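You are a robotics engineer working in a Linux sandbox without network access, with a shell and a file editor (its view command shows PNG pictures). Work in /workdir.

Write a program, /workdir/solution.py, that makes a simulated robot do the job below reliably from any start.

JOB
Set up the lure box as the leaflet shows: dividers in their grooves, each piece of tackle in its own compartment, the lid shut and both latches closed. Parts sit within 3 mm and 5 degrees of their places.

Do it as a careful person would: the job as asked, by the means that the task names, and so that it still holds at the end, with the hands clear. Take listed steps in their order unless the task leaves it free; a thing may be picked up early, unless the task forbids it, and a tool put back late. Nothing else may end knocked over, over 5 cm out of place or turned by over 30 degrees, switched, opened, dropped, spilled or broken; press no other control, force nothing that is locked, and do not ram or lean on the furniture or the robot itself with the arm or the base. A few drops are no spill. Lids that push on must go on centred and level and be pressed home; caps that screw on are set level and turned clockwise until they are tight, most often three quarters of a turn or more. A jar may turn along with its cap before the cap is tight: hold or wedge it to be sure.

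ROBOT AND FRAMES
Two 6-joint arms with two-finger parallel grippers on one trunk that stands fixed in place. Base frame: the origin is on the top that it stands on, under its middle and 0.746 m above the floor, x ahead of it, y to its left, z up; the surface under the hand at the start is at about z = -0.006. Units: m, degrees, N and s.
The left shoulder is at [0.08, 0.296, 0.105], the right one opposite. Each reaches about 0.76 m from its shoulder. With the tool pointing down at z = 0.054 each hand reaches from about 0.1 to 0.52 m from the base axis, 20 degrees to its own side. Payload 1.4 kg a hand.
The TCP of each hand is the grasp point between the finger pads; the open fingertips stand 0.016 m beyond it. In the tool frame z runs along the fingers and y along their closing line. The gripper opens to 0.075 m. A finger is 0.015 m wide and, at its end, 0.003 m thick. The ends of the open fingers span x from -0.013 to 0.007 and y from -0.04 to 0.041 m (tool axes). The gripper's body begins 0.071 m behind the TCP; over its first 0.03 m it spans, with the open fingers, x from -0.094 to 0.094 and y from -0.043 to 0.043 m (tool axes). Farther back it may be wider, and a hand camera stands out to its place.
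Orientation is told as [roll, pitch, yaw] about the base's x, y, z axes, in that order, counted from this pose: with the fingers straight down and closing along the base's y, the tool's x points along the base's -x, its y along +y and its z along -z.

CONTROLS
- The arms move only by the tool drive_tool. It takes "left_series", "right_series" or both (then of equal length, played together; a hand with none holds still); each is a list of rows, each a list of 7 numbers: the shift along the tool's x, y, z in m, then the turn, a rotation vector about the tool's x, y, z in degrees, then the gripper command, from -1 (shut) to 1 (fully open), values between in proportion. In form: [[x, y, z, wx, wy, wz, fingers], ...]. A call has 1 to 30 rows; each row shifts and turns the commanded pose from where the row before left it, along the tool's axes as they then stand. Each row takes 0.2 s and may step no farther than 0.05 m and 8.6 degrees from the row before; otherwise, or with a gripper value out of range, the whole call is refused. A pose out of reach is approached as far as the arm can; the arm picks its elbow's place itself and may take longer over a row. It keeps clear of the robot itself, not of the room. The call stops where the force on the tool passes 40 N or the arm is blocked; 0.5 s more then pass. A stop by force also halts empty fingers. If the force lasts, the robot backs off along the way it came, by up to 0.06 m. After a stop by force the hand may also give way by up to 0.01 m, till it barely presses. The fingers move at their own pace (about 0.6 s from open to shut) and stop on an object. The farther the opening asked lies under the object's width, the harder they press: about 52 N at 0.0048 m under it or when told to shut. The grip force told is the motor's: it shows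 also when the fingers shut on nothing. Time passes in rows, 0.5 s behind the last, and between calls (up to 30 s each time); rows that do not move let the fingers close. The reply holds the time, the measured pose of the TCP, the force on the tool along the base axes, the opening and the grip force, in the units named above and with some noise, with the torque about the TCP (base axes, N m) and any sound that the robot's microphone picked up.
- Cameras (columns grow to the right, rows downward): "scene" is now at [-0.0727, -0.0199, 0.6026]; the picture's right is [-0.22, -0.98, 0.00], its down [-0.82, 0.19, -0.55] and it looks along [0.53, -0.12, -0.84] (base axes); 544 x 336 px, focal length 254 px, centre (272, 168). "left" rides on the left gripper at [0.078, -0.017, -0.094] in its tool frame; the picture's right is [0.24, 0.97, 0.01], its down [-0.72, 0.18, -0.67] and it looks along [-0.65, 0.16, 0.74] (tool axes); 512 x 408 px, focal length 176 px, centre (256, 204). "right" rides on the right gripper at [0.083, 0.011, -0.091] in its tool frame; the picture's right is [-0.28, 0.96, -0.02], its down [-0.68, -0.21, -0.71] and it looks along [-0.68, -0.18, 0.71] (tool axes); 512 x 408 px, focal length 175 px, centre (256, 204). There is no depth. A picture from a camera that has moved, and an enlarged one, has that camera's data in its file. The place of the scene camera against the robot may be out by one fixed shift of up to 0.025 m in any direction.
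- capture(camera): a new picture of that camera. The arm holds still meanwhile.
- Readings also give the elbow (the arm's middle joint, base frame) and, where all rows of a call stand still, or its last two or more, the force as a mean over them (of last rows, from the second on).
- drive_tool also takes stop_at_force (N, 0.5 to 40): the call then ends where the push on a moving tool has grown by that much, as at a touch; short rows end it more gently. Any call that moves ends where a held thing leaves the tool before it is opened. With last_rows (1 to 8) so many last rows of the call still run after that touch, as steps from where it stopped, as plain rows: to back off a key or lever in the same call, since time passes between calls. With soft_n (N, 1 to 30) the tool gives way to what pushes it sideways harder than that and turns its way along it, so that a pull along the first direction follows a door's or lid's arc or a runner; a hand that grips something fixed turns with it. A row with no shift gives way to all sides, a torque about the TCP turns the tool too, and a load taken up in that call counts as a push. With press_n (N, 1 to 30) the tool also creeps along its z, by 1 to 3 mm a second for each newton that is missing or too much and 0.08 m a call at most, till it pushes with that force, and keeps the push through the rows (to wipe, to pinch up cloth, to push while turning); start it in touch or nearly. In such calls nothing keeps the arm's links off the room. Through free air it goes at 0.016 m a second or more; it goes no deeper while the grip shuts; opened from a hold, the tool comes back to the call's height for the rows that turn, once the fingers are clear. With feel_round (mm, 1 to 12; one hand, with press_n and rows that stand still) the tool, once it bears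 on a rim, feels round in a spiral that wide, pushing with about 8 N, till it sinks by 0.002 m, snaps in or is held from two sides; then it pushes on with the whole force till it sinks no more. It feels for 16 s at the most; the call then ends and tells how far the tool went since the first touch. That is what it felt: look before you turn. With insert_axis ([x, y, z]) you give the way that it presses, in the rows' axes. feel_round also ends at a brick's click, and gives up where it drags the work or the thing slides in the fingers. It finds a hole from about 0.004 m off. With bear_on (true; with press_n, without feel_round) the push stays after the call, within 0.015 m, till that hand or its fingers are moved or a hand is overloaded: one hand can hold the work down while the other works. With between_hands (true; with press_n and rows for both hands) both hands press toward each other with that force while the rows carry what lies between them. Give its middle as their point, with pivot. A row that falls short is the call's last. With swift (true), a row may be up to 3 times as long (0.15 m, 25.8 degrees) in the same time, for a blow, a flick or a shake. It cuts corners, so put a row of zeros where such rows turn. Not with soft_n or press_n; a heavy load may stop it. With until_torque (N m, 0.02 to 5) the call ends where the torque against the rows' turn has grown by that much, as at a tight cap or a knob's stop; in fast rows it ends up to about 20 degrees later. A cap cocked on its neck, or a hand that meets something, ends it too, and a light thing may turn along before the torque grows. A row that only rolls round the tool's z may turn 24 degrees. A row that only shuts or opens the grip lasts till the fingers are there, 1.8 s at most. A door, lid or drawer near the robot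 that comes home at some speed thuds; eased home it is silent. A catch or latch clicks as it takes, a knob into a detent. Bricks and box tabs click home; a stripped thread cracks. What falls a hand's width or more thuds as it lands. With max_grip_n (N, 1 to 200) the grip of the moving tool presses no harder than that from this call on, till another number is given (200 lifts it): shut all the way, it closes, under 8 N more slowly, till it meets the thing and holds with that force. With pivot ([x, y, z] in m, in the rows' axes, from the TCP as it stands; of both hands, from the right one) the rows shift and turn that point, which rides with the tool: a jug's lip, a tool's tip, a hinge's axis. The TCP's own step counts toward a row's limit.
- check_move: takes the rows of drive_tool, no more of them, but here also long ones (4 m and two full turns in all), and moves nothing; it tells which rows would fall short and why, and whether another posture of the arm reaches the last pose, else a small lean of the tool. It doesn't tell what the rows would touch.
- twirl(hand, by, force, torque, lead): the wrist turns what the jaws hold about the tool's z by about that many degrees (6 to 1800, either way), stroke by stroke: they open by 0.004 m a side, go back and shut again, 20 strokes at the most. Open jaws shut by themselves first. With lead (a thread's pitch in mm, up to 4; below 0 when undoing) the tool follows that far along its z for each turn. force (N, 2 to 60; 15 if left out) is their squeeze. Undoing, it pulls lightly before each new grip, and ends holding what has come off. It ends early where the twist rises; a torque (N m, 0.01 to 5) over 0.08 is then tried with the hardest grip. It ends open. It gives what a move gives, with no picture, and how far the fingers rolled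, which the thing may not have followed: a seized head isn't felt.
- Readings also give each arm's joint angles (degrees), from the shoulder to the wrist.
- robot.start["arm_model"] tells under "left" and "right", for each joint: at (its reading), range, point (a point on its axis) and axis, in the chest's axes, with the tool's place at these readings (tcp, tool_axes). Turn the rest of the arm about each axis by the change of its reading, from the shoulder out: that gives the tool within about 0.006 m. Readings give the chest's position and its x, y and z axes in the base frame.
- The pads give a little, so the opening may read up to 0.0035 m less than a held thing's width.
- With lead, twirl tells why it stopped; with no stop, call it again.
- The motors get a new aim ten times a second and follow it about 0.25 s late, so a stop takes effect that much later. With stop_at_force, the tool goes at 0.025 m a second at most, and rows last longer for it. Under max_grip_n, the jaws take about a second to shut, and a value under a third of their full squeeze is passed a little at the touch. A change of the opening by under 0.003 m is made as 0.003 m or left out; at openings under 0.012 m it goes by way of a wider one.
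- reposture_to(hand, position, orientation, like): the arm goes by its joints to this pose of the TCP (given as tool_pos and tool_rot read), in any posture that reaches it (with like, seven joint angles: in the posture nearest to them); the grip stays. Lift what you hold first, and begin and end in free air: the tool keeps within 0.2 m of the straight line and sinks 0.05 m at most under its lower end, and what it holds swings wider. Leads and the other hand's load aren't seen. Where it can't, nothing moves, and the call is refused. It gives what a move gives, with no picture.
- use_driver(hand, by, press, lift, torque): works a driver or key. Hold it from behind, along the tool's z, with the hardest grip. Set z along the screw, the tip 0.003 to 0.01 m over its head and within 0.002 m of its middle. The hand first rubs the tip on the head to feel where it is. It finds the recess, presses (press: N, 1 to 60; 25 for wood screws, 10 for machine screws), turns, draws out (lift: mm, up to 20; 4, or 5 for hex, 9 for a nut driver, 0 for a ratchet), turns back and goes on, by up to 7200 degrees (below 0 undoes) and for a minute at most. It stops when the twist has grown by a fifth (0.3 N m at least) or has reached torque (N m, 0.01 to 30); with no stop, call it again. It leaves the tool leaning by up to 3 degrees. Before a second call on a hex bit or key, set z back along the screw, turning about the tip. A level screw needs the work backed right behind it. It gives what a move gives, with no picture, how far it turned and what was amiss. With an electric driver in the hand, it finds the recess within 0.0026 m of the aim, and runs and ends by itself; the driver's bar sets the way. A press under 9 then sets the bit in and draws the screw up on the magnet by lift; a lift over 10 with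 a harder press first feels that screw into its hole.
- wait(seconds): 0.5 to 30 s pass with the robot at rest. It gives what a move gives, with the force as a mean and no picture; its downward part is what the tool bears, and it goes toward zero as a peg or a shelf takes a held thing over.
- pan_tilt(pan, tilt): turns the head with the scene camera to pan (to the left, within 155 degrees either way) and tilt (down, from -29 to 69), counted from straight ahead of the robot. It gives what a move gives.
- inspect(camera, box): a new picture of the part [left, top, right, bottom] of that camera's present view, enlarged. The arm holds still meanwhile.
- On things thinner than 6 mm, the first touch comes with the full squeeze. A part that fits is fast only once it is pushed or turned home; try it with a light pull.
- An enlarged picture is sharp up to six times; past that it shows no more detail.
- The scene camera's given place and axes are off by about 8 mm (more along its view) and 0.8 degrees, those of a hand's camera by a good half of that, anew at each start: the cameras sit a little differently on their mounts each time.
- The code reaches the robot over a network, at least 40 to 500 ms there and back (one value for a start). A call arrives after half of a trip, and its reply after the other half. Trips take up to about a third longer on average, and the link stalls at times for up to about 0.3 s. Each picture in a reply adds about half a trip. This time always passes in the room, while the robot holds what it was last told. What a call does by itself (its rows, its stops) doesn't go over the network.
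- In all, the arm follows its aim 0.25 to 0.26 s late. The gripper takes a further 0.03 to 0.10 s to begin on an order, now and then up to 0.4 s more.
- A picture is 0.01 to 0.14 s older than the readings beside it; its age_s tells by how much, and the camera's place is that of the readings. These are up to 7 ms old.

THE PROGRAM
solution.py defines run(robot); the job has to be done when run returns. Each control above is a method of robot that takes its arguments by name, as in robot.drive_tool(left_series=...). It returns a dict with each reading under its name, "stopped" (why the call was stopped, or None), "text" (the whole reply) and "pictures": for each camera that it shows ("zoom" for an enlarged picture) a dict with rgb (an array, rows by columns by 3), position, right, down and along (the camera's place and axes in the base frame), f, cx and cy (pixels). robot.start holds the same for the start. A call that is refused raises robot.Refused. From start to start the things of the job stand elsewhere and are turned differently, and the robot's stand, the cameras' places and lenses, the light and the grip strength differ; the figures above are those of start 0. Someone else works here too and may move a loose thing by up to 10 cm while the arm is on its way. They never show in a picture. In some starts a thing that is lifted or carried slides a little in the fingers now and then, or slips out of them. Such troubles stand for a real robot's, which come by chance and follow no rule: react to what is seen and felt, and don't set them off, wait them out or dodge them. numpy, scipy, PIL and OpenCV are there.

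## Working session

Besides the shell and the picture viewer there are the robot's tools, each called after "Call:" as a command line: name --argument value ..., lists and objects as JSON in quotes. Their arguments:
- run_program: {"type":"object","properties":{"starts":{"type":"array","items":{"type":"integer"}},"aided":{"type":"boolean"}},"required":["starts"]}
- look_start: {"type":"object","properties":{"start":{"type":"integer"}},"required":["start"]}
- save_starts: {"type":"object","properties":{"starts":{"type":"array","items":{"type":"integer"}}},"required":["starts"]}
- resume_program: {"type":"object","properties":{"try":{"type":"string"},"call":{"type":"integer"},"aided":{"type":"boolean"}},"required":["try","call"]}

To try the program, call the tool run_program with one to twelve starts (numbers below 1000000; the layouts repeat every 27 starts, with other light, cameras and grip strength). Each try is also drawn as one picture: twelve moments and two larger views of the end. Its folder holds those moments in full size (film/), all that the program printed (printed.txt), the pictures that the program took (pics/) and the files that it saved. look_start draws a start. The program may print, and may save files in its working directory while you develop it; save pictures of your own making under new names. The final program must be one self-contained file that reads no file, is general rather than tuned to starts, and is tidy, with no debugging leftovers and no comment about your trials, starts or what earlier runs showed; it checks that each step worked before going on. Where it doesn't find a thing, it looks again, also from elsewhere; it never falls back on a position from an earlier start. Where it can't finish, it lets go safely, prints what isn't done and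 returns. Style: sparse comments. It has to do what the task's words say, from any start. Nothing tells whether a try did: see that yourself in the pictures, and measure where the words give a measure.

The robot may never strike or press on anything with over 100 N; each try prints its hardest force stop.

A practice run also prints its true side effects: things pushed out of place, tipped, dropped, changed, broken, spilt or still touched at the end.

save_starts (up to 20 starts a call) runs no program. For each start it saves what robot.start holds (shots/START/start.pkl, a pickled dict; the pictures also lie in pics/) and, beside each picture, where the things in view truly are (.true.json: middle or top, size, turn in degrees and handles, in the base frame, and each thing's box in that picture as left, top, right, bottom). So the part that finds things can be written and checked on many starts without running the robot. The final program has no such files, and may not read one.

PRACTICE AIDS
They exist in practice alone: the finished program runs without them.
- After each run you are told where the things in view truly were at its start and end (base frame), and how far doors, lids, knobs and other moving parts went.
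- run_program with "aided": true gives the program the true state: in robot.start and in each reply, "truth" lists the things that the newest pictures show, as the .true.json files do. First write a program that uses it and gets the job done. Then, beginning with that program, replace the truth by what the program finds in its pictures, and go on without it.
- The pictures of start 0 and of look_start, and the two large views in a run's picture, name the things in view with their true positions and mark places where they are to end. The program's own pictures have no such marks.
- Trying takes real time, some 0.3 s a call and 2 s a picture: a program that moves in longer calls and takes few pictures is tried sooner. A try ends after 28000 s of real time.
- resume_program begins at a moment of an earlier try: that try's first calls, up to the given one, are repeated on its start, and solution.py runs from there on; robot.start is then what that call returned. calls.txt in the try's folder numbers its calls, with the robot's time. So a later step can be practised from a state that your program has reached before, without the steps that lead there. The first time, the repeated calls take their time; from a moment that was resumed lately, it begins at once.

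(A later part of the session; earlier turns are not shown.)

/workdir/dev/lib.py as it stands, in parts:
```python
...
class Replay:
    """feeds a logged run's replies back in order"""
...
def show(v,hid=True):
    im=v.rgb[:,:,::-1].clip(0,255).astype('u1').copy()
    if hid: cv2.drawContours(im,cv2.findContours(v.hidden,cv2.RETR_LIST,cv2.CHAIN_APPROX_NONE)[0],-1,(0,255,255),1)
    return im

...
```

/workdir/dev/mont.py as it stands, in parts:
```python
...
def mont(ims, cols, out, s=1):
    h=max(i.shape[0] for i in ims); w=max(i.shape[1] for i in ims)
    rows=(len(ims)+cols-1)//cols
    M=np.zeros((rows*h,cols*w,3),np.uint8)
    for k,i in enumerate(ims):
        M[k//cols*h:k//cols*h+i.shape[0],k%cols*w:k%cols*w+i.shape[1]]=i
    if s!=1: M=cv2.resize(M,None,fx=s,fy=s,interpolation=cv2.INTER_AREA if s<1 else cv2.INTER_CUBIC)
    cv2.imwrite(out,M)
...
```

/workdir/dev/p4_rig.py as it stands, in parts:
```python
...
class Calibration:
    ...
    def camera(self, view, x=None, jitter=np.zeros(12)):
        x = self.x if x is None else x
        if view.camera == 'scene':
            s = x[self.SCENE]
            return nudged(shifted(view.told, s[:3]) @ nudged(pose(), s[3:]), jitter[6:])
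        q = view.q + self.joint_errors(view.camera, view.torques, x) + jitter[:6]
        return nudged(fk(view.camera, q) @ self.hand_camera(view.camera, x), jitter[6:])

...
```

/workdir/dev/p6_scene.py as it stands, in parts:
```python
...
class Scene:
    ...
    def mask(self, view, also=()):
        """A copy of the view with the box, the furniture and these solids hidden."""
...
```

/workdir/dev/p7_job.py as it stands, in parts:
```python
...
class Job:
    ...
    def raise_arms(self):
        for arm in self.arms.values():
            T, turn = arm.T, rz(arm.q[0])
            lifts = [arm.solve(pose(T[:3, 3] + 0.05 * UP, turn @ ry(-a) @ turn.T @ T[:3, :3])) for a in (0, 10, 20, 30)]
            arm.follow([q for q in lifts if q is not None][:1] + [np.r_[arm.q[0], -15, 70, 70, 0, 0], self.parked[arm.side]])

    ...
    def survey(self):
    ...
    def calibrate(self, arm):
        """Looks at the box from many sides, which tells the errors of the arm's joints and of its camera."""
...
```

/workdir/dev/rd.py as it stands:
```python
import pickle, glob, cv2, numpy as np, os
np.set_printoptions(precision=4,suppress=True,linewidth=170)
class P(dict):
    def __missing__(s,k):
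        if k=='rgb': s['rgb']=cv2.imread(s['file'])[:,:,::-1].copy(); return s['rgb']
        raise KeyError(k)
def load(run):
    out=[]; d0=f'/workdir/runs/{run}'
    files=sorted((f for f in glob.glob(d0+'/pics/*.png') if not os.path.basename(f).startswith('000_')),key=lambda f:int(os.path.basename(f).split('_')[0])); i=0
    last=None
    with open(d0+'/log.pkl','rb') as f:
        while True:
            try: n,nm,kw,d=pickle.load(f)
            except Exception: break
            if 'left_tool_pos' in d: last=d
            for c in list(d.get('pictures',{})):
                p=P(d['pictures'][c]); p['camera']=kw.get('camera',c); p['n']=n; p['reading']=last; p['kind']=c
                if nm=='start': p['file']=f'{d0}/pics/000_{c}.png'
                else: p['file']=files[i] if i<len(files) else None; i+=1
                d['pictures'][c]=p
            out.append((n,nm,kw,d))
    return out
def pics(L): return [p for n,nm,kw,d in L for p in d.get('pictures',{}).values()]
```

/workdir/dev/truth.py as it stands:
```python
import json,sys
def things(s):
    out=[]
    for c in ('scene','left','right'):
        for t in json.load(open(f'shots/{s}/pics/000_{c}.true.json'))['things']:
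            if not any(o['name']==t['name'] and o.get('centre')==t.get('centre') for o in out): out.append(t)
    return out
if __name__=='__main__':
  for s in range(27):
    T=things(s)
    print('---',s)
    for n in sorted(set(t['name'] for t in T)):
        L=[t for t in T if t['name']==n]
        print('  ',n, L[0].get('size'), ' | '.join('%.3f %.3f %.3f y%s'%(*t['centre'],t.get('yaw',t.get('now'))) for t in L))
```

```bash
cd /workdir; cat dev/p5_find.py dev/p6_scene.py
```

```text
# ---------------------------------------------------------------- colours

HUES = {'red': (3, 11), 'orange': (29, 13), 'yellow': (51, 9), 'blue': (218, 17), 'purple': (268, 20), 'pink': (332, 15)}


def ramp(x, a, b):
    return np.clip((x - a) / (b - a), 0, 1)


def table_colour(view):
    """The colour of the table top: that of the lighter, plain and pale parts of the picture."""
    rgb, grey = view.rgb[::3, ::3], cv2.blur(view.grey, (3, 3))[::3, ::3]
    uv = np.dstack(np.meshgrid(np.arange(0, view.size[0], 3), np.arange(0, view.size[1], 3)))
    plain = ndimage.maximum_filter(grey, 3) < 1.12 * ndimage.minimum_filter(grey, 3) + 3
    good = plain & (view.hidden[::3, ::3] == 0) & (rgb.min(2) > 0.6 * rgb.max(2)) & (view.rays(uv)[..., 2] < -0.4)
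    good = good if good.sum() > 30 else np.ones_like(good)
    return np.median(rgb[good & (grey >= 0.65 * np.percentile(grey[good], 90))], axis=0) + 1


def layer(view, name):
    """How much each pixel has the named colour or look, mostly from 0 to 1. The table counts as white."""
    if name not in view.layers:
        view.layers[name] = np.float32(new_layer(view, name))
    return view.layers[name]


def new_layer(view, name):
    if name == 'hsv':
        return cv2.cvtColor(np.float32((cv2.GaussianBlur(view.rgb, (0, 0), 0.7) + 3) / view.white), cv2.COLOR_RGB2HSV)
    hue, saturation, light = cv2.split(layer(view, 'hsv'))

    def near(middle, width):
        return ramp(np.abs(wrap(hue - middle)), 1.4 * width, 0.7 * width)

    if name in HUES:
        return near(*HUES[name]) * ramp(saturation, *((0.15, 0.4) if 180 < HUES[name][0] < 300 else (0.28, 0.55))) * ramp(light, 0.12, 0.3)
    if name == 'green':
        return near(155, 35) * ramp(saturation, 0.07, 0.14) * ramp(saturation, 0.55, 0.4) * ramp(light, 0.95, 0.7)
    if name == 'olive':
        return near(80, 28) * ramp(saturation, 0.2, 0.35)
    if name == 'wood':
        return near(30, 18) * ramp(saturation, 0.1, 0.2) * ramp(saturation, 0.65, 0.52)
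    if name == 'pale':
        return ramp(saturation, 0.25, 0.16) * ramp(light, 0.35, 0.5)
    if name == 'light':
        return np.log(np.clip(light, 0.2, 2))
    if name == 'busy':
        rough = cv2.morphologyEx(cv2.GaussianBlur(layer(view, 'light'), (0, 0), view.f / 600), cv2.MORPH_GRADIENT,
                                 np.ones((int(view.f / 120) * 2 + 1,) * 2))
        return ramp(rough, 0.12, 0.25)
    if name == 'plain':
        return layer(view, 'pale') * (1 - layer(view, 'busy'))
    if name == 'slats':
        return layer(view, 'busy') * np.maximum(layer(view, 'pale'), layer(view, 'wood'))
    if name == 'ridge':
        return np.tanh(8 * (layer(view, 'light') - cv2.GaussianBlur(layer(view, 'light'), (0, 0), view.f / 250)))
    raise KeyError(name)


# ---------------------------------------------------------------- searching with marks

def lattice(xs, ys, zs):
    return np.stack(np.meshgrid(xs, ys, zs, indexing='ij'), -1).reshape(-1, 3).astype(float)


def ring(radius, z, n=12):
    a = np.arange(n) * 2 * np.pi / n
    return np.c_[radius * np.cos(a), radius * np.sin(a), np.full(n, z)]


def gather(views, name, P, unseen=0.0):
    """A layer's mean value at points of the scene over the views that show them."""
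    total, count = np.zeros(P.shape[:-1]), np.zeros(P.shape[:-1])
    for view in views:
        uv = np.clip(view.project(P), -9, 9999)
        seen = view.shows(uv)
        total += sample(layer(view, name), uv) * seen
        count += seen
    return np.where(count > 0, total / np.maximum(count, 1), unseen)


def seeds(views, name, z, allowed, most=500):
    """Points at the height z where the views have this look."""
    P = np.vstack([view.on_level(np.argwhere((layer(view, name) > 0.5) & (view.hidden == 0))[:, ::-1], z) for view in views])
    P = P[allowed(P)]
    for cell in (0.003, 0.006, 0.012, 0.024, 0.048):
        P = P[np.unique(np.round(P[:, :2] / cell) @ [1, 1e4], return_index=True)[1]]
        if len(P) <= most:
            break
    return P


def spot(views, score, starts, z, turns, size, anchor=(0, 0), spread=0.01):
    """The pose on the table z that scores best, and its score.

    score(read) rates many poses at once; read(layer, points, unseen) gives the layer at points of the thing.
    The search begins with the thing's anchor at each of the starts, in so many turns.
    """
    rng = np.random.default_rng(0)

    def placed(X, points):
        c, s = np.cos(X[:, 2:]), np.sin(X[:, 2:])
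        x, y = points[:, 0] - anchor[0], points[:, 1] - anchor[1]
        return np.dstack([X[:, :1] + c * x - s * y, X[:, 1:2] + s * x + c * y, 0 * c + z + points[:, 2]])

    if not len(starts):
        return None, -1.0
    X = np.repeat(np.asarray(starts, float), turns, axis=0)
    X[:, 2] = (np.arange(len(X)) + np.repeat(rng.random(len(starts)), turns)) * 2 * np.pi / turns * (turns > 1)
    step = np.array([spread, spread, min(np.pi / turns, 2 * spread / size) * (turns > 1)])
    for keep in (60, 40, 25, 15, 10, 6, 4, 3, 1):
        values = score(lambda name, points, unseen=0.0: gather(views, name, placed(X, points), unseen))
        best = X[np.argsort(-values)[:keep]]
        X = np.vstack([best, best[np.arange(360) % len(best)] + rng.normal(size=(360, 3)) * step])
        step *= 0.68
    return pose(placed(best, np.zeros((1, 3)))[0, 0], rz(deg(best[0, 2]))), values.max()


def box_score(read):
    """A dark green oblong with two orange latches at its front."""
    inside = lattice(np.linspace(-0.128, 0.128, 7), np.linspace(-0.078, 0.078, 5), [0.003, 0.043])
    outside = np.vstack([lattice([-0.16, 0.16], [-0.06, 0, 0.06], [0.02]), lattice([-0.12, -0.04, 0.04, 0.12], [-0.11, 0.11], [0.02])])
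    latches = lattice([-0.085, -0.065, 0.065, 0.085], [-0.098, -0.11], [0.028])
    return read('green', inside, 0.35).mean(1) - 0.6 * read('green', outside, 0.1).mean(1) + 0.4 * read('orange', latches, 0.3).mean(1)


def wall_score(read):
    along = np.linspace(-0.8, 0.8, 40)
    return (read('olive', lattice(along, [0.012, 0.05], [0])) * read('pale', lattice(along, [-0.012, -0.05], [0]))).mean(1)


LEAFLET = pose(R=rx(-31.3))
LEAFLET_SIZE = (0.218, 0.302)
LEAFLET_PANELS = np.array([[-106, 51, 50, 29, 100], [103, 49, 52, 33, 100], [-160, 207, 22, 14, 100], [48, 210, 50, 24, 55],
                           [-56, 141, 43, 25, 45], [49, 141, 43, 25, 40], [-160, 118, 22, 13, 50], [-57, 207, 22, 13, 50],
                           [152, 208, 22, 13, 50], [-65, 287, 142, 9, 50]]) / 1000


def leaflet_score(read):
    """The likeness to a white card with the leaflet's dark panels."""
    P = lattice(np.linspace(-0.228, 0.228, 24), [0], np.linspace(0.007, 0.311, 17))
    x, z, wide, high, dark = LEAFLET_PANELS.T
    shade = ((abs(P[:, :1] - x) < wide) & (abs(P[:, 2:] - z) < high)) @ dark + 0.04 * (abs(P[:, ::2]) > LEAFLET_SIZE).any(1)
    light = read('light', apply(LEAFLET, P), np.nan)
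    seen = np.isfinite(light)
    count = seen.sum(1, keepdims=True) + 1e-6
    light = (np.nan_to_num(light) - np.nansum(light, 1, keepdims=True) / count) * seen
    return -unit(light) @ unit(shade - shade.mean())


RACK = np.array([0.1, 0.03, 0.018])
SLOTS = (np.arange(6) - 2.5) * 0.034
DIVIDER = np.array([0.0015, 0.0395, 0.039])
SLOT_FLOOR = 0.006


def rack_score(read):
    """A patch of pale slats and wood on the plain table."""
    inside = lattice(np.linspace(-0.09, 0.09, 10), [-0.03, -0.01, 0.01, 0.03], [0.015, 0.04])
    outside = np.vstack([lattice([-0.15, 0.15], [-0.03, 0, 0.03], [0.02]), lattice(SLOTS, [-0.075, 0.075], [0.02])])
    return (read('slats', inside, 0.3).mean(1) + 0.6 * read('plain', outside, 0.6).mean(1) +
            np.minimum(read('wood', inside).mean(1), 0.15) - 0.6)


def slots_score(read):
    """The light top edges of six dividers."""
    top = SLOT_FLOOR + DIVIDER[2]
    edges = read('ridge', lattice(SLOTS, np.linspace(-0.034, 0.034, 7), [top - 0.001]))
    return edges.mean(1) - 0.3 * read('ridge', lattice(SLOTS, [-0.046, 0.046], [top - 0.001])).mean(1) + rack_score(read)


def round_score(colour, radius, z):
    def score(read):
        inside = np.vstack([ring(0.8 * radius, z), ring(0.4 * radius, z, 5)])
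        around_it = ring(1.5 * radius + 0.004, z, 16)
        return (read(colour, inside, 0.3).mean(1) - 3 * read(colour, around_it).mean(1) -
                0.4 * (1 - read('pale', ring(radius + 0.028, 0.01), 0.8).mean(1)))
    return score


def bait_score(colour):
    def score(read):
        flanks = np.vstack([lattice([-0.02, -0.007, 0.007, 0.02], [-0.02, 0.02], [0.009]), lattice([-0.041, 0.041], [0], [0.009])])
        bare = 0.4 * (1 - read('pale', flanks * [1.4, 1.7, 1], 0.8).mean(1))
        if colour != 'white':
            body = np.vstack([lattice(np.linspace(-0.028, 0.028, 9), [0], [0.01]), lattice([-0.012, 0, 0.012], [-0.006, 0.006], [0.01])])
            return read(colour, body, 0.3).mean(1) - 1.5 * read(colour, flanks).mean(1) - bare
        head = read('red', lattice([-0.026, -0.021], [-0.004, 0, 0.004], [0.01]), 0.2).mean(1)
        along = np.linspace(-0.011, 0.021, 5)
        body, sides = lattice(along, [-0.002, 0.002], [0.012]), lattice(along, [-0.013, 0.013], [0.006])
        relief = np.clip(read('light', body) - read('light', sides), -0.3, 0.3).mean(1)
        return head * (0.3 + 0.4 * read('pale', body, 0.5).mean(1) + 1.5 * relief) - 2 * read('red', np.vstack([flanks, sides])).mean(1) - bare
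    return score

# ---------------------------------------------------------------- the things of the job

LID, LID_OPEN, LATCH_OPEN, LATCHES = 0.172, 130.0, 70.0, (-0.075, 0.075)
GROOVES = [(k * PITCH, -ROW) for k in (-2, -1, 0, 1)] + [(k * PITCH, ROW) for k in (-1, 1)]
BAIT_PROFILE = np.array([[-31, -29, -25, -18, -10, -3, 5, 13, 21, 28, 31], [1.5, 4, 6.5, 8.5, 9.4, 9.5, 9, 7.8, 5.8, 3.3, 1.2],
                         [2, 5, 7.3, 8.6, 9, 9, 8.9, 8.5, 7.9, 6.8, 3]]).T / 1000


def lid_frame(B, angle):
    return B @ pose([0, 0.087, BOX[2]], rx(-angle))


def latch_frame(B, x, angle):
    return B @ pose([x, -0.088, 0.022], rx(angle))


class Divider:
    width, grip, squeeze, slack, yaws, alike = 0.003, 0.032, 200, 0.014, (90, 270), True

    def __init__(self, slot):
        self.name, self.slot, self.shift, self.T, self.place, self.stowed = 'divider', slot, 0.0, None, None, False
        self.balls = np.c_[lattice([0], np.linspace(-0.036, 0.036, 7), [0.003, 0.02, 0.036]), np.full(21, 0.003)]

    def solid(self, T):
        return block(T, DIVIDER * [-1, -1, 0], DIVIDER)


class Tackle:
    squeeze, slack = 15, 0.012

    def __init__(self, name, colour, x, y):
        self.name, self.colour, self.place, self.T, self.stowed = name, colour, pose([x, y, FLOOR]), None, False


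class Round(Tackle):
    yaws, turns, alike = range(0, 360, 15), 1, True

    def __init__(self, name, colour, x, radius, height, grip, hull):
        super().__init__(name, colour, x, -ROW)
        self.width, self.height, self.grip, self.hull = 2 * radius, height, grip, hull
        self.balls = np.vstack([np.c_[ring(radius - 0.008, z, 8), np.full(8, 0.008)] for z in (0.008, height - 0.008)])
        self.mark, self.anchor, self.level = colour, (0, 0), hull[:, 2].mean()
        self.score = round_score(colour, 0.92 * hull[:, 0].max(), self.level)

    def solid(self, T):
        return drum(T, self.width / 2, 0, self.height)


class Bait(Tackle):
    width, height, grip, level, yaws, turns, alike = 0.019, 0.018, 0.01, 0.01, (0, 180), 16, False
    hull = np.vstack([np.c_[np.full(16, x), ring(1, 0, 16)[:, :2] * [wide, high] + [0, 0.009]] for x, wide, high in BAIT_PROFILE])
    balls = beads([-0.028, 0, 0.009, 0.009], [0.026, 0, 0.009, 0.009], 5)

    def __init__(self, colour, x):
        super().__init__(colour + ' crankbait', colour, x + 0.0022, ROW + 0.0005)
        self.mark, self.anchor = ('red', (-0.024, 0)) if colour == 'white' else (colour, (0, 0))
        self.score = bait_score(colour)

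    def solid(self, T):
        return block(T, [-0.037, -0.013, 0], [0.035, 0.01, self.height], 0.008)


def tackle_list():
    """The tackle in the leaflet's order."""
    dome = np.vstack([ring(0.0155 * np.cos(a), 0.015 + 0.0155 * np.sin(a), 32) for a in rad(np.arange(0, 90, 11))])
    cap = np.vstack([ring(0.016, z, 32) for z in (0.0205, 0.0277)])
    return [Round('red bobber', 'red', -0.1105, 0.0155, 0.034, 0.015, dome),
            Round('split shot tub', 'blue', -0.066, 0.016, 0.028, 0.019, cap),
            Round('yellow bobber', 'yellow', -0.022, 0.0155, 0.034, 0.015, dome),
            Round('swivel tub', 'purple', 0.022, 0.016, 0.028, 0.019, cap),
            Round('leader spool', 'pink', 0.0885, 0.028, 0.018, 0.01, ring(0.0215, 0.018, 32)),
            Bait('orange', -2 * PITCH), Bait('blue', 0), Bait('white', 2 * PITCH)]


class Scene:
    """Where everything is."""

    def __init__(self, rig):
        self.rig, self.tackle, self.dividers = rig, tackle_list(), [Divider(x) for x in SLOTS]
        self.lid, self.latches, self.rack = LID_OPEN, {x: LATCH_OPEN for x in LATCHES}, None
        self.furniture, self.clutter, self.free_spots = [], [], np.zeros((0, 3))

    @property
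    def B(self):
        return self.rig.known.box()

    @property
    def z(self):
        return self.B[2, 3]

    def where(self, thing):
        return self.B @ thing.place if thing.stowed else thing.T

    def shell(self):
        B, (x, y, z) = self.B, BOX
        return ([block(B, [-x, c - WALL / 2, 0], [x, c + WALL / 2, z]) for c in (WALL / 2 - y, 0, y - WALL / 2)] +
                [block(B, [c - WALL / 2, -y, 0], [c + WALL / 2, y, z]) for c in (WALL / 2 - x, x - WALL / 2)])

    def blocks(self, skip=()):
        B = self.B
        out = self.furniture + self.clutter + self.shell()
        out += [block(B, [k * PITCH - 0.0036, a, 0], [k * PITCH + 0.0036, b, 0.043]) for k in range(-2, 3)
                for a, b in ((-0.085, -0.079), (-0.0045, 0.0045), (0.079, 0.085))]
        if 'lid' not in skip:
            out += [block(lid_frame(B, self.lid), [-x, -y, -0.001], [x, 0, 0.005]) for x, y in ((BOX[0], LID), (0.03, 0.184))]
        out += [block(latch_frame(B, x, angle), [-0.018, -0.008, -0.003], [0.018, 0.007, 0.031])
                for x, angle in self.latches.items() if x not in skip]
        if self.rack is not None and 'rack' not in skip:
            out.append(block(self.rack, RACK * [-1, -1, 0], RACK))
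        return out + [t.solid(self.where(t)) for t in self.dividers + self.tackle if t not in skip and self.where(t) is not None]

    def space(self, arm, width, load=None, skip=(), dip=0.0):
        others = [around(part) for a in self.rig.arms.values() if a is not arm for part in body_parts(a.side, a.q, a.width)]
        return Space(arm.side, self.blocks(skip) + others, self.z, width, load, dip)

    def set_rack(self, T):
        self.rack = T
        for d in self.dividers:
            if d.slot is not None:
                d.T = T @ pose([d.slot, d.shift, SLOT_FLOOR])

    def find_box(self, views):
        starts = seeds(views, 'green', self.z + 0.025, lambda P: norm(P[:, :2] - [0.25, 0], axis=1) < 0.9, 150)
        T, score = spot(views, box_score, starts, self.z, 16, 0.13, spread=0.02)
        return T if score > 0.75 else None

    def find_furniture(self, views):
        def near(P):
            return norm(P - self.B[:3, 3], axis=1) < 0.75

        self.furniture = []
        wall, score = spot(views, wall_score, seeds(views, 'olive', self.z, near, 200), self.z, 24, 0.5, spread=0.03)
        if score > 0.1 and (apply(inv(wall), [self.B[:3, 3], *ARM_BASE.values()])[:, 1] < -0.05).all():
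            self.furniture.append(block(wall, [-2, 0, -1], [2, 1, 2]))
        starts = seeds(views, 'busy', self.z + 0.044, lambda P: near(P) & self.open_to(P), 900)
        leaflet, score = spot(views, leaflet_score, starts, self.z, 18, 0.2, (-0.106, 0.026), 0.015)
        if score > 0.55:
            wide, high = LEAFLET_SIZE
            self.furniture += [block(leaflet @ LEAFLET, [-wide - 0.005, -0.003, 0], [wide + 0.005, 0.01, high + 0.005]),
                               block(leaflet, [-wide, 0.09, 0], [wide, 0.2, 0.15])]
        return score > 0.55

    def open_to(self, P, margin=0.0):
        return Solids(self.furniture + FRAME).distances(P).min(0) > margin

    def mask(self, view, also=()):
        """A copy of the view with the box, the furniture and these solids hidden."""
        view = copy.copy(view)
        view.hidden = view.hidden.copy()
        latches = [block(latch_frame(self.B, x, a), [-0.02, -0.009, -0.004], [0.02, 0.008, 0.033]) for x, a in self.latches.items()]
        for solid in self.furniture + latches + [block(self.B, BOX * [-1, -1, 0], BOX)] + list(also):
            view.hide(corners(solid))
        return view

    def find_rack(self, views, centre, reach):
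        views = [self.mask(view) for view in views]
        starts = seeds(views, 'slats', self.z + 0.03, lambda P: norm(P - centre, axis=1) < reach, 600)
        rough, score = spot(views, rack_score, starts, self.z, 12, 0.1, spread=0.015)
        if rough is None:
            return None, 0.0
        starts = apply(rough, lattice(np.linspace(-0.03, 0.03, 21), [-0.01, 0, 0.01], [0]))
        return spot(views, slots_score, starts, self.z, 60, 0.08, spread=0.003)

    def find_tackle(self, thing, views, centre, reach):
        """Looks for one piece of tackle on the table; the others that are known are left out."""
        others = [t.solid(t.T) for t in self.tackle if t is not thing and t.T is not None and not t.stowed and t.mark == thing.mark]
        views = [self.mask(view, others) for view in views]
        starts = seeds(views, thing.mark, self.z + thing.level, lambda P: norm(P - centre, axis=1) < reach)
        return spot(views, thing.score, starts, self.z, thing.turns, 0.03, thing.anchor, 0.004)
```

```bash
cd /workdir; cat dev/p7_job.py dev/r8.py dev/logwrap.py dev/lib.py
```

```text
# ---------------------------------------------------------------- the job

PAD = np.array([-0.002, 0.0, 0.009])


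class Job:
    def __init__(self, robot):
        self.rig = Rig(robot)
        self.scene, self.known, self.arms = Scene(self.rig), self.rig.known, self.rig.arms
        self.parked = {'right': np.array([-125.0, 0, 65, 75, 0, 0]), 'left': np.array([self.arms['left'].q[0], -15, 70, 70, 0, 0])}
        self.calibrated = set()

    # moving about

    def go(self, arm, q, load=None, skip=(), step=0.04):
        way = self.scene.space(arm, max(arm.width, arm.opening), load, skip).route(arm.q, q)
        if way is None:
            raise Trouble('no free way for the %s arm' % arm.side)
        stopped = arm.follow(way[1:], step)
        if stopped:
            raise Trouble('the %s arm was stopped: %s' % (arm.side, stopped))

    def raise_arms(self):
        for arm in self.arms.values():
            T, turn = arm.T, rz(arm.q[0])
            lifts = [arm.solve(pose(T[:3, 3] + 0.05 * UP, turn @ ry(-a) @ turn.T @ T[:3, :3])) for a in (0, 10, 20, 30)]
            arm.follow([q for q in lifts if q is not None][:1] + [np.r_[arm.q[0], -15, 70, 70, 0, 0], self.parked[arm.side]])

    # looking about

    def face(self, point, turn=0.0, tilt=58.0):
        return self.rig.turn_head(deg(np.arctan2(point[1], point[0] + 0.16)) + turn, tilt)

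    def survey(self):
        scene, views, rough = self.scene, [], None
        for pan in (-15, -55, 25, -95, 65):
            views.append(self.rig.turn_head(pan, 52))
            rough = scene.find_box(views)
            if rough is not None:
                break
        else:
            raise Trouble('the lure box is not to be seen')
        views = [self.face(rough[:3, 3], turn, tilt) for turn, tilt in ((45, 55), (0, 35), (0, 58))]
        again = scene.find_box(views[-1:])
        self.known.rough_box = rough if again is None else again
        near = self.rig.close_up(views[-1], corners(block(scene.B, -1.2 * BOX * [1, 1, 0], 1.2 * BOX)))
        print('box', self.known.learn_box(near, box_bands, 0.015, 0.3))
        for view in views:
            view.T = self.known.camera(view)
        print('leaflet', scene.find_furniture(views), len(scene.furniture))
        self.overview = self.rig.close_up(views[-1], ring(0.5, 0) + scene.B[:3, 3], 9)

    def calibrate(self, arm):
        """Looks at the box from many sides, which tells the errors of the arm's joints and of its camera."""
        rng, B, space = np.random.default_rng(0), self.scene.B, self.scene.space(arm, OPEN)
        view, mount = self.rig.view(arm.side, self.rig.lenses[arm.side]), self.known.hand_camera(arm.side)
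        view.hidden[:] = 0
        for part in body_parts(arm.side, arm.q, arm.width)[:6]:
            view.hide(part)
        outline, options, done = corners(block(B, -1.1 * BOX * [1, 1, 0], 1.1 * BOX)), [], []
        lid = [block(lid_frame(B, self.scene.lid), [-BOX[0], -LID, 0], [BOX[0], 0, 0.004])]
        for _ in range(6000):
            eye = apply(B, rng.uniform([-0.27, -0.24, 0.15], [0.27, 0.2, 0.32]))
            R = rot(rng.normal(size=3) * [0.45, 0.45, 0]) @ rz(rng.uniform(0, 360)) @ DOWN
            view.T = pose(eye, R @ mount[:3, :3])
            if R[2, 2] < -0.55 and view.shows(view.project(outline), 5).sum() >= 7 and not behind(B[None, :3, 3], eye, lid)[0]:
                q = arm.solve(view.T @ inv(mount), 5)
                if q is not None and space.clearance(q) > 0.035:
                    options.append(q)
                    if len(options) == 60:
                        break
        while options and len(done) < 8:
            spread = [min([norm((q - d) * [1, 1.5, 1.5, 1, 1, 0.4]) for d in done] or [-norm(q - arm.q)]) for q in options]
            q = options.pop(int(np.argmax(spread)))
            self.go(arm, q)
            view = self.rig.wide(arm.side)
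            view = self.rig.close_up(view, outline if done else 1.25 * outline - 0.25 * B[:3, 3])
            quality = self.known.learn_box(view, box_bands, (0.025, 0.015, 0.012, 0.008)[min(len(done), 3)])
            print('cal', q.round(), round(quality, 2))
            if quality > 0.4:
                done.append(q)
        if len(done) < 4:
            raise Trouble('the %s hand gets no good view of the box' % arm.side)
        self.calibrated.add(arm.side)

    # grasps

    def holds(self, thing, T, arm, tilts, leans=(0,), boxed=False):
        """Ways to hold the thing at T, as {(tilt, lean, yaw): (merit, tool pose, way out)}."""
        opening = min(OPEN, thing.width + (0.006 if boxed else thing.slack))
        space, found = self.scene.space(arm, opening, skip=[thing], dip=0.02), {}
        fingers = np.vstack(hand_parts(arm.side, opening)[:2])
        for tilt, lean, yaw in itertools.product(tilts, leans, thing.yaws):
            R = rz(yaw) @ rx(lean) @ DOWN @ ry(tilt)
            low = ((fingers[:, :3] - PAD) @ R[2] - fingers[:, 3]).min()
            G = T @ pose(max(thing.grip, 0.0025 - low) * UP - R @ PAD, R)
            q = arm.solve(G, 2)
            room, own = (-1, -1) if q is None else space.gaps(q)
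            if min(room, own) < -0.001:
                continue
            for out in [0.05 * UP] if boxed else [0.035 * UP, 0.03 * unit(UP - 2 * G[:3, 2]) + 0.005 * UP]:
                above = arm.solve(shifted(G, out), 2)
                if above is not None:
                    room2, own2 = np.minimum((room, own), space.gaps(above))
                    limit = min(np.minimum(np.array([q, above]) - Q_LOW - [0, 0, 19, 0, 0, 0], Q_HIGH - [q, above]).min(), 9)
                    merit = min(room2, 0.012, own2 / 2 + 0.001, 0.0015 * limit) * 1000 + 0.2 * limit - 0.03 * abs(tilt) - 0.1 * abs(lean)
                    if min(room2, own2) > -0.001 and merit > found.get((tilt, lean, yaw), [-np.inf])[0] + 0.5:
                        found[tilt, lean, yaw] = merit, G, out
        return found

def run(robot):
    np.set_printoptions(suppress=True,linewidth=200,precision=3)
    robot = Logged(robot); job=Job(robot); rig=job.rig; R=rig.arms['right']; sc=job.scene
    import contextlib,io
    with open('out.txt','w') as f, contextlib.redirect_stdout(f):
      try:
        job.raise_arms(); job.survey(); job.calibrate(R); v=job.overview; v.T=job.known.camera(v)
        robot.note('calibrated',x=job.known.x,cov=job.known.cov,rough=job.known.rough_box)
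        for t in sc.tackle: t.T,a=sc.find_tackle(t,[v],sc.B[:3,3],0.75); print(t.name,a)
        T,a=sc.find_rack([v],sc.B[:3,3],0.6); sc.set_rack(T); print('rack',T[:3,3],yaw_of(T),a)
        for g in GROOVES[:2]:
            place=pose([*g,FLOOR]); best=None; tilts=range(-40,31,10)
            for d in sc.dividers:
                if d.stowed: continue
                P=job.holds(d,sc.B@place,R,tilts,boxed=True)
                for k,a in job.holds(d,d.T,R,tilts).items():
                    for k2,b in P.items():
                        if k[:2]==k2[:2] and (best is None or a[0]+b[0]>best[0]): best=(a[0]+b[0],k,k2,d,a,b)
            print(best[:3]); _,_,_,d,(_,G,out),(_,P,up)=best
            R.opening=0.017; job.go(R,R.solve(shifted(G,out))); w=rig.wide('right'); rig.close_up(w,corners(block(T,-RACK*[1.1,2,0],RACK*[1.1,2,3])),2)
            R.glide(G); R.settle(G); R.set_fingers(0,200); print('w',R.width); R.glide(shifted(G,out)); d.T=None; d.slot=None
            job.go(R,R.solve(shifted(P,up)),moved(inv(P)@sc.B@place,d.balls)); print('settle',R.settle(shifted(P,up)))
            w=rig.wide('right'); rig.close_up(w,corners(block(sc.B,-BOX*[1,1,0],BOX)),2); rig.close_up(w,corners(block(shifted(sc.B@place,up),[-.01,-.055,-.01],[.01,.055,.045])))
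            for h in (.043,.036,.025,.01,0,-.005,-.01):
                s=R.glide(shifted(P,h*UP),.004); print(h,s,(gap(P,R.T)[:3]@sc.B[:3,:3]*1e3).round(1),rig.reply['right_wrist_force'],rig.sounds)
                if gap(P,R.T)[2]>h+.012: break
            R.set_fingers(.012); R.glide(shifted(P,.035*UP)); w=rig.wide('right'); rig.close_up(w,corners(block(sc.B@place,[-.03,-.055,0],[.03,.055,.045]))); d.stowed=True; d.place=place
      except Exception:
        import traceback; traceback.print_exc()
    rig.turn_head(120,0); rig.wide('left')


class Logged:
    def __init__(self, robot):
        import pickle
        self._r, self.start, self.Refused, self.n = robot, robot.start, robot.Refused, 0
        self._f = open('log.pkl', 'wb'); self._p = pickle
        self._put('start', {}, robot.start)

    def _put(self, name, kw, r):
        d = dict(r)
        d['pictures'] = {k: {a: b for a, b in v.items() if a != 'rgb'} for k, v in r.get('pictures', {}).items()}
        self._p.dump((self.n, name, kw, d), self._f); self._f.flush()

    def note(self, name, **kw):
        self._p.dump((self.n, 'note:' + name, kw, {}), self._f); self._f.flush()

    def __getattr__(self, name):
        def call(**kw):
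            self.n += 1
            r = getattr(self._r, name)(**kw)
            self._put(name, kw, r)
            return r
        return call
import glob,sys
sys.path.insert(0,'/workdir/dev')
from rd import *
from mont import mont
import truth
exec(compile(''.join(open(f).read() for f in sorted(glob.glob('/workdir/dev/p[0-9]*_*.py'))),'parts','exec'))

def rect(v,o,a,b,ra,rb,s=5000,gamma=0.6):
    A,Bb=np.meshgrid(np.arange(ra[0],ra[1],1/s),np.arange(rb[1],rb[0],-1/s))
    im=(255*(sample(v.rgb,v.project(np.array(o)+A[...,None]*np.array(a)+Bb[...,None]*np.array(b)))[:,:,::-1]/255)**gamma).astype('u1').copy()
    st=0.01 if s<9000 else 0.005
    for i in range(int(np.ceil(ra[0]/st)),int(ra[1]/st)+1):
        x=int(round((i*st-ra[0])*s)); cv2.putText(im,'%d'%round(i*st*1e3),(x-8,10),0,0.35,(0,0,255))
        for j in range(int(np.ceil(rb[0]/st)),int(rb[1]/st)+1):
            y=int(round((rb[1]-j*st)*s)); cv2.circle(im,(x,y),1,(0,255,255),-1); cv2.putText(im,'%d'%round(j*st*1e3),(0,y+3),0,0.35,(0,0,255))
    return im

def plot(series,w=400,h=220,title=''):
    im=np.full((h,w,3),255,np.uint8); X=np.concatenate([s[0] for s in series]); Y=np.concatenate([s[1] for s in series])
    x0,x1,y0,y1=X.min(),X.max()+1e-9,Y.min(),Y.max()+1e-9; f=lambda x,y:(int(40+(x-x0)/(x1-x0)*(w-50)),int(h-18-(y-y0)/(y1-y0)*(h-36)))
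    if y0<0<y1: cv2.line(im,f(x0,0),f(x1,0),(200,200,200))
    for s,c in zip(series,[(255,0,0),(0,0,255),(0,150,0),(0,150,200),(200,0,200),(0,0,0)]*9):
        for a in zip(*s): cv2.circle(im,f(*a),2,c,-1)
    for t,p in (('%.2f'%y0,(0,h-18)),('%.2f'%y1,(0,22)),('%.2f'%x0,(40,h-3)),('%.2f'%x1,(w-45,h-3)),(title,(60,11))): cv2.putText(im,t,p,0,0.38,(0,0,0))
    return im


class Replay:
    """feeds a logged run's replies back in order"""
    class Refused(Exception): pass
    class End(Exception): pass
    def __init__(s,run,strict=True):
        s.L=[e for e in load(run) if not e[1].startswith('note:')]; s.start=s.L[0][3]; s.i=0; s.strict=strict
    def note(s,*a,**k): pass
    def __getattr__(s,name):
        def call(**kw):
            s.i+=1
            if s.i>=len(s.L): raise s.End()
            n,nm,k,d=s.L[s.i]
            if nm!=name: raise s.End(f'call {n}: logged {nm}, asked {name}')
            return d
        return call

def views_of(run):
    """every picture of a run as a View, with the uncalibrated rig"""
    R=Replay(run); rig=Rig(R); out=[]
    for n,nm,kw,d in R.L[1:]:
        rig.call(nm,**kw)
        for c,p in d.get('pictures',{}).items():
            v=rig.view(p['camera'],p); v.n=n; v.truth=d.get('truth'); v.call=nm; out.append(v)
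    return rig,out

def show(v,hid=True):
    im=v.rgb[:,:,::-1].clip(0,255).astype('u1').copy()
    if hid: cv2.drawContours(im,cv2.findContours(v.hidden,cv2.RETR_LIST,cv2.CHAIN_APPROX_NONE)[0],-1,(0,255,255),1)
    return im

class Still:
    def __init__(s,n): s.start=pickle.load(open(f'/workdir/shots/{n}/start.pkl','rb'))
STARTS=sorted(int(s) for s in os.listdir('/workdir/shots'))
def true_box(T):
    t=[t for t in T if t['name']=='lure box']
    return pose([*t[0]['centre'][:2],t[0]['foot_top_z'][0]],rz(t[0]['yaw']))@pose([0,0.002,0]) if t else None
def start_view(n,cam='scene'):
    rig=Rig(Still(n)); return rig,rig.view(cam,rig.lenses[cam])
def draw_block(im,v,b,col=(0,255,255)):
    C=corners(b); ok=apply(inv(v.T),C)[:,2]>0.01; uv=v.project(C)
    for i in range(8):
        for j in range(i):
            if bin(i^j).count('1')==1 and ok[i] and ok[j]: cv2.line(im,tuple((uv[i]*16).astype(int)),tuple((uv[j]*16).astype(int)),col,1,cv2.LINE_AA,4)
```

```bash
cd /workdir; cat dev/rd.py dev/truth.py dev/mont.py dev/fake.py; cat dev/r7.py; ls runs | tail -12; cat runs/021_start108/out.txt
```

```text
import pickle, glob, cv2, numpy as np, os
np.set_printoptions(precision=4,suppress=True,linewidth=170)
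class P(dict):
    def __missing__(s,k):
        if k=='rgb': s['rgb']=cv2.imread(s['file'])[:,:,::-1].copy(); return s['rgb']
        raise KeyError(k)
def load(run):
    out=[]; d0=f'/workdir/runs/{run}'
    files=sorted((f for f in glob.glob(d0+'/pics/*.png') if not os.path.basename(f).startswith('000_')),key=lambda f:int(os.path.basename(f).split('_')[0])); i=0
    last=None
    with open(d0+'/log.pkl','rb') as f:
        while True:
            try: n,nm,kw,d=pickle.load(f)
            except Exception: break
            if 'left_tool_pos' in d: last=d
            for c in list(d.get('pictures',{})):
                p=P(d['pictures'][c]); p['camera']=kw.get('camera',c); p['n']=n; p['reading']=last; p['kind']=c
                if nm=='start': p['file']=f'{d0}/pics/000_{c}.png'
                else: p['file']=files[i] if i<len(files) else None; i+=1
                d['pictures'][c]=p
            out.append((n,nm,kw,d))
    return out
def pics(L): return [p for n,nm,kw,d in L for p in d.get('pictures',{}).values()]
import json,sys
def things(s):
    out=[]
    for c in ('scene','left','right'):
        for t in json.load(open(f'shots/{s}/pics/000_{c}.true.json'))['things']:
            if not any(o['name']==t['name'] and o.get('centre')==t.get('centre') for o in out): out.append(t)
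    return out
if __name__=='__main__':
  for s in range(27):
    T=things(s)
    print('---',s)
    for n in sorted(set(t['name'] for t in T)):
        L=[t for t in T if t['name']==n]
        print('  ',n, L[0].get('size'), ' | '.join('%.3f %.3f %.3f y%s'%(*t['centre'],t.get('yaw',t.get('now'))) for t in L))
import sys, cv2, numpy as np
def mont(ims, cols, out, s=1):
    h=max(i.shape[0] for i in ims); w=max(i.shape[1] for i in ims)
    rows=(len(ims)+cols-1)//cols
    M=np.zeros((rows*h,cols*w,3),np.uint8)
    for k,i in enumerate(ims):
        M[k//cols*h:k//cols*h+i.shape[0],k%cols*w:k%cols*w+i.shape[1]]=i
    if s!=1: M=cv2.resize(M,None,fx=s,fy=s,interpolation=cv2.INTER_AREA if s<1 else cv2.INTER_CUBIC)
    cv2.imwrite(out,M)
if __name__=='__main__':
    out=sys.argv[1]; cols=int(sys.argv[2]); s=float(sys.argv[3]); ims=[]
    for f in sys.argv[4:]:
        i=cv2.imread(f); cv2.putText(i,f[-34:],(3,12),0,0.4,(0,255,255),1); ims.append(i)
    mont(ims,cols,out,s)
"""kinematic stand-in to catch crashes in probes"""
import sys,pickle,importlib.util,os,numpy as np
from scipy.spatial.transform import Rotation
sp=importlib.util.spec_from_file_location('s','/workdir/solution.py'); S=importlib.util.module_from_spec(sp); sp.loader.exec_module(S)
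class R:
    class Refused(Exception): pass
    def __init__(s,n):
        s.start=pickle.load(open(f'/workdir/shots/{n}/start.pkl','rb')); s.d=dict(s.start,stopped=None,text=''); s.T={h:S.read_pose(s.d,h) for h in('left','right')}
        os.chdir('/workdir'); sys.path.insert(0,'dev'); import truth; s.d['truth']=s.start['truth']=truth.things(n); os.chdir('/tmp')
    def drive_tool(s,**k):
        for h in s.T:
            for r in k.get(h+'_series',[]):
                assert np.linalg.norm(r[:3])<=.05 and np.linalg.norm(r[3:6])<=8.6,r
                s.T[h]=s.T[h]@S.pose(r[:3],S.rot(np.radians(r[3:6]))); s.d[h+'_gripper_width']=(r[6]+1)/2*.075
            s.d[h+'_tool_pos']=list(s.T[h][:3,3]); s.d[h+'_tool_rot']=list(Rotation.from_matrix(s.T[h][:3,:3]@S.DOWN).as_euler('xyz',degrees=True))
            q=S.ik(h,s.T[h])*([-1,1,1,1,-1,-1] if h=='left' else 1); s.d[h+'_joint angles']=[q[0],q[1],0,q[2],q[3],q[4]+90,q[5]]
        return dict(s.d)
    def __getattr__(s,n):
        def f(**k):
            d=dict(s.d); d['pictures']=dict(d['pictures'],zoom=d['pictures'][k.get('camera','scene')]); return d
        return f
S.run(R(int(sys.argv[1])))

LID = 0.172
def lid_frame(B, angle): return B @ pose([0, 0.087, 0.045], rx(-angle))
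def latch_frame(B, x, angle): return B @ pose([x, -0.088, 0.022], rx(angle))
def world(rig, side, lid=130, latch=70):
    B=rig.known.box(); o=rig.arms['left' if side=='right' else 'right']
    bl=[block(pose(),[-2,-2,-1],[2,2,B[2,3]]),block(B,BOX*[-1,-1,0],BOX),drum(pose([0.66,0.0,0]),0.16,0,0.3),block(pose([0.55,0.32,0],rz(53)),[0,-2,0],[1,2,2])]
    if lid is not None: bl+=[block(lid_frame(B,lid),[-.135,-.184,-.002],[.135,0,.005])]
    if latch is not None: bl+=[block(latch_frame(B,x,latch),[-.018,-.008,0],[.018,.007,.031]) for x in(-.075,.075)]
    return bl+[around(p) for p in body_parts(o.side,o.q,o.width)]
def go(rig,arm,q,**k):
    way=Space(arm.side,world(rig,arm.side,**k),arm.width).route(arm.q,q); r=arm.follow(way[1:])
    if r: print('go stopped',r)
def tr(rig,cam='right'):
    r=rig.call('capture',camera=cam); t={x['name']:x for x in r['truth']}
    return ' '.join('%s=%s'%(n[-12:] if 'latch' not in n else n[:5],x.get('now',(x['centre'],x.get('yaw'),x.get('tilt')))) for n,x in t.items() if 'lure box' in n)+' F%s w%.1f %s'%(rig.reply['right_wrist_force'],rig.arms['right'].width*1e3,rig.sounds)
def calibrate(rig,arm):
    rng=np.random.default_rng(0); B=rig.known.box(); S=Space(arm.side,world(rig,arm.side),OPEN); Q=[]
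    v=rig.view(arm.side,rig.lenses[arm.side]); top=apply(B,BOX*[[1,1,1],[1,-1,1],[-1,1,1],[-1,-1,1]])
    while len(Q)<60:
        eye=apply(B,rng.uniform([-.2,-.22,.16],[.2,.08,.3])); R=rot(rng.normal(size=3)*[.45,.45,0])@rz(rng.uniform(0,360))@DOWN
        m=rig.known.hand_camera(arm.side); T=pose(eye-R@m[:3,3],R); q=arm.solve(T,5); v.T=T@m
        if q is not None and R[2,2]<-.6 and v.shows(v.project(top),15).all() and S.clearance(q)>0.035: Q.append(q)
    done=[]
    for k in range(8):
        q=min(Q,key=lambda q:norm(q-arm.q)) if not done else max(Q,key=lambda q:min(norm((q-d)*[1,1.5,1.5,1,1,.4]) for d in done)); done.append(q)
        go(rig,arm,q)
        if k<3: a=rig.known.learn_box(rig.wide(arm.side),box_bands,0.025 if k==0 else 0.015)
        else: a=rig.known.learn_box(rig.close_up(arm.side,corners(block(rig.known.box(),BOX*[-1.1,-1.1,0],BOX*1.1)),2),box_bands,0.008)
        0 and print('cal',q.round(),round(a,2),(rig.known.x[:4]*1e3).round(1),rig.known.x[28:37].round(2),(rig.known.x[37:]*1e3).round(1))
def run(robot):
    np.set_printoptions(suppress=True,linewidth=200)
    robot = Logged(robot); rig=Rig(robot); R=rig.arms['right']; L=rig.arms['left']
    t=[t for t in robot.start['truth'] if t['name']=='lure box'][0]
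    rig.known.rough_box=pose([*t['centre'][:2],t['foot_top_z'][0]],rz(t['yaw']))@pose([0,.002,0]); rig.known.cov[:4,:4]=np.diag(np.square([.002,.002,.002,.01]))
    for arm in (L,R):
        T=arm.T; az=arm.q[0]
        arm.follow([ik(arm.side,pose(T[:3,3]+[0,0,0.04],rz(az)@ry(-10)@rz(-az)@T[:3,:3])),np.array([az,-15,70,70,0,0.])])
    calibrate(rig,R); robot.note('calibrated',x=rig.known.x,cov=rig.known.cov,rough=rig.known.rough_box)
    B=rig.known.box(); w=0.06; R.set_fingers(w)
    def cage(a,x,lean,tilt,flip):
        Rt=B[:3,:3]@rx(lean)@rz(flip)@DOWN@ry(tilt); E=apply(lid_frame(B,a),[x,-LID,0])
        return pose(E-B[:3,:3]@rx(lean)@[0,(w/2-0.004)*np.clip((a-90)/20,-1,1),0]+Rt[:,2]*(0.02-TIP),Rt)
    S=Space('right',world(rig,'right',None),w); best=None; A=np.arange(130,4,-5)
    for x in (-.11,-.05,.05,.11):
      for flip in (0,180):
        for tilt in range(-60,61,15):
          for l0,l1 in ((0,0),(-20,0),(0,20),(20,20),(-20,-20),(20,0)):
            way=[R.solve(cage(a,x,np.interp(a,[15,130],[l1,l0]),tilt,flip),3) for a in A]
            if any(q is None for q in way): continue
            T0=fk('right',way[0])@pose([0,0,-.04]); q0=R.solve(T0,3)
            if q0 is None: continue
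            c=min(S.clearance(q) for q in way[:-5]); sc=min(c,.025)*1e3-abs(tilt)*.1-abs(l0+10)*.2-abs(l1-10)*.2
            if best is None or sc>best[0]: best=(sc,(x,flip,tilt,l0,l1,c),q0,way)
    print(best[:2]); go(rig,R,best[2]); way=best[3]
    R.follow(way[:13],0.01,rest=15); print(tr(rig)); R.follow(way[13:],0.008); print(tr(rig))
    R.glide(shifted(R.T,B[:3,:3]@[0,-.015,.01]),0.005); R.glide(R.T@pose([0,0,-.03])); print(tr(rig))
    go(rig,R,np.array([20,-5,100,70,0,0.]),lid=0); robot.note('lid shut'); print('calls',robot.n)
    R.set_fingers(0.07); w=0.07
    for x,lean in ((.075,5),(-.075,-10)):
        def push(a,tilt,flip,out=0.):
            Rb=B[:3,:3]@rx(lean); Rt=Rb@rz(flip)@DOWN@ry(tilt); lip=apply(latch_frame(B,x,a),[0,-.008,.029])
            return pose(lip+Rb@[0,-R.width*0-0.003-out,-0.007]-Rt[:,2]*TIP,Rt)
        R.set_fingers(0,20); S=Space('right',world(rig,'right',0,None),0); best=None; A=np.arange(70,-1,-10)
        for flip in (0,180):
            for tilt in range(-40,41,10):
                way=[R.solve(push(70,tilt,flip,.012),3)]+[R.solve(push(a,tilt,flip),3) for a in A]
                if any(q is None for q in way): continue
                sc=S.clearance(way[0])*1e3-abs(tilt)*.2
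                if best is None or sc>best[0]: best=(sc,tilt,flip,way)
        print('latch',x,best[:3]); go(rig,R,best[3][0],lid=0)
        R.follow(best[3][1:],0.003); print(tr(rig))
        def at(): return (apply(inv(B)@R.T,[0,0,TIP])*1e3).round(1)
        if x<0:
            for k in range(1,7): R.glide(push(0,*best[1:3],-0.002*k),0.003); print(k,at(),tr(rig))
        R.glide(shifted(R.T,B[:3,:3]@[0,-.01,.02])); print('off',tr(rig))
        if x>0:
            R.set_fingers(0.045,40); Rt=B[:3,:3]@rx(8)@rz(best[2])@DOWN@ry(best[1])
            T=pose(apply(B,[x,-.103+.0225,.049])-Rt[:,2]*TIP,Rt); R.glide(shifted(T,[0,0,.015])); R.glide(T,.003); print(at(),tr(rig))
            for k in range(1,6): R.glide(shifted(T,[0,0,-.003*k]),.003); print('down',k,at(),tr(rig))
            for w in (.04,.035,.03,.025): R.set_fingers(w); print(at(),rig.reply['right_grip_force'],tr(rig))
            R.set_fingers(.04); R.glide(shifted(T,[0,0,.03])); print(tr(rig))
012_start0
015_start0
015_start108
016_start0
017_start0
018_start0
019_start0
020_start0
021_start108
021_start113
021_start114
021_start119
box 0.6745497124672961
leaflet True 3
cal [ -0.  -1. 102.  79. -32.   4.] 0.56
cal [104. -28. 127.  72.  54. -58.] 0.52
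cal [56. 26. 66. 81. 14. 82.] 0.48
cal [ 40. -31. 142.  47.  -3.  92.] 0.61
cal [ 59.  -2.  98.  61.  19. -89.] 0.54
cal [  38.  -34.  128.   52.    7. -102.] 0.51
cal [ 25.  25.  75.  76.  -3. -73.] 0.56
cal [ 11.  25.  79.  78. -30. 103.] 0.61
red bobber -1.0
split shot tub -1.0
yellow bobber -1.0
swivel tub -1.0
leader spool -1.0
orange crankbait 0.321942558641235
blue crankbait -1.0
white crankbait -1.0
rack [-0.095 -0.386 -0.007] -93.32204045748107 0.559991894202706
(np.float64(27.127734650564893), (0, 0, 270), (0, 0, 90))
w 0.0
settle 0.0017552441783694071
0.043 None [-0.6 -0.2 42.4] [-0.7, 1.1, 1.7] []
0.036 None [-0.7 -0.3 35.6] [-1.4, 1.0, 2.1] []
0.025 None [-0.8  0.  25.1] [-1.1, 0.6, 2.3] []
0.01 None [-0.4  0.  10.1] [-0.7, 1.2, 2.7] []
0 None [-0.6 -0.2  0.4] [-0.8, 0.2, 3.3] []
-0.005 None [-1.1 -0.7 -4.9] [-0.5, 0.7, 3.6] []
-0.01 None [-0.4 -0.  -9.7] [-0.9, 0.4, 2.5] []
(np.float64(25.15428722876414), (-20, 0, 270), (-20, 0, 90))
w 0.0
settle 0.0006923087687706223
0.043 None [-0.4  0.1 43.3] [0.7, -1.6, 2.7] []
0.036 None [-0.4  0.4 36.2] [0.5, 0.2, 3.7] []
0.025 None [-0.7 -0.  24.7] [-1.0, 0.7, 2.6] []
0.01 None [-0.5 -0.1  9.8] [-1.5, 1.3, 3.4] []
0 None [-0.2 -0.2  0.2] [0.6, -2.0, 2.2] []
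-0.005 None [ 0.2 -0.3 -4.9] [0.7, -0.8, 2.4] []
-0.01 None [-0.3 -0.1 -9.8] [-0.1, -0.8, 2.5] []
```

```bash
cd /workdir; cat > dev/g1.py <<'E'
import sys; sys.path.insert(0,'/workdir/dev')
from lib import *
import time
out={}
for n in (108,113,114,119):
    job=Job(Replay(f'021_start{n}')); 
    t=time.time()
    job.raise_arms(); job.survey(); job.calibrate(job.arms['right']); v=job.overview; v.T=job.known.camera(v)
    print(n,time.time()-t,v.size,v.f)
    m=job.scene.mask(v); im=show(m); cv2.imwrite(f'/tmp/ov{n}.png',im)
mont([cv2.imread(f'/tmp/ov{n}.png') for n in (108,113,114,119)],2,'/tmp/a.png',0.55)
E
python3 dev/g1.py | grep -v '^cal'
```

```text
box 0.6745497124672961
leaflet True 3
108 3.7196130752563477 [1611  994] 870.1
box 0.6394057639311459
leaflet True 3
113 4.6047139167785645 [1615  993] 897.1
box 0.6392658792949277
leaflet True 3
114 5.470860958099365 [1616  986] 799.1
box 0.6174491833389095
leaflet True 3
119 5.268733501434326 [1616  991] 992.3
```

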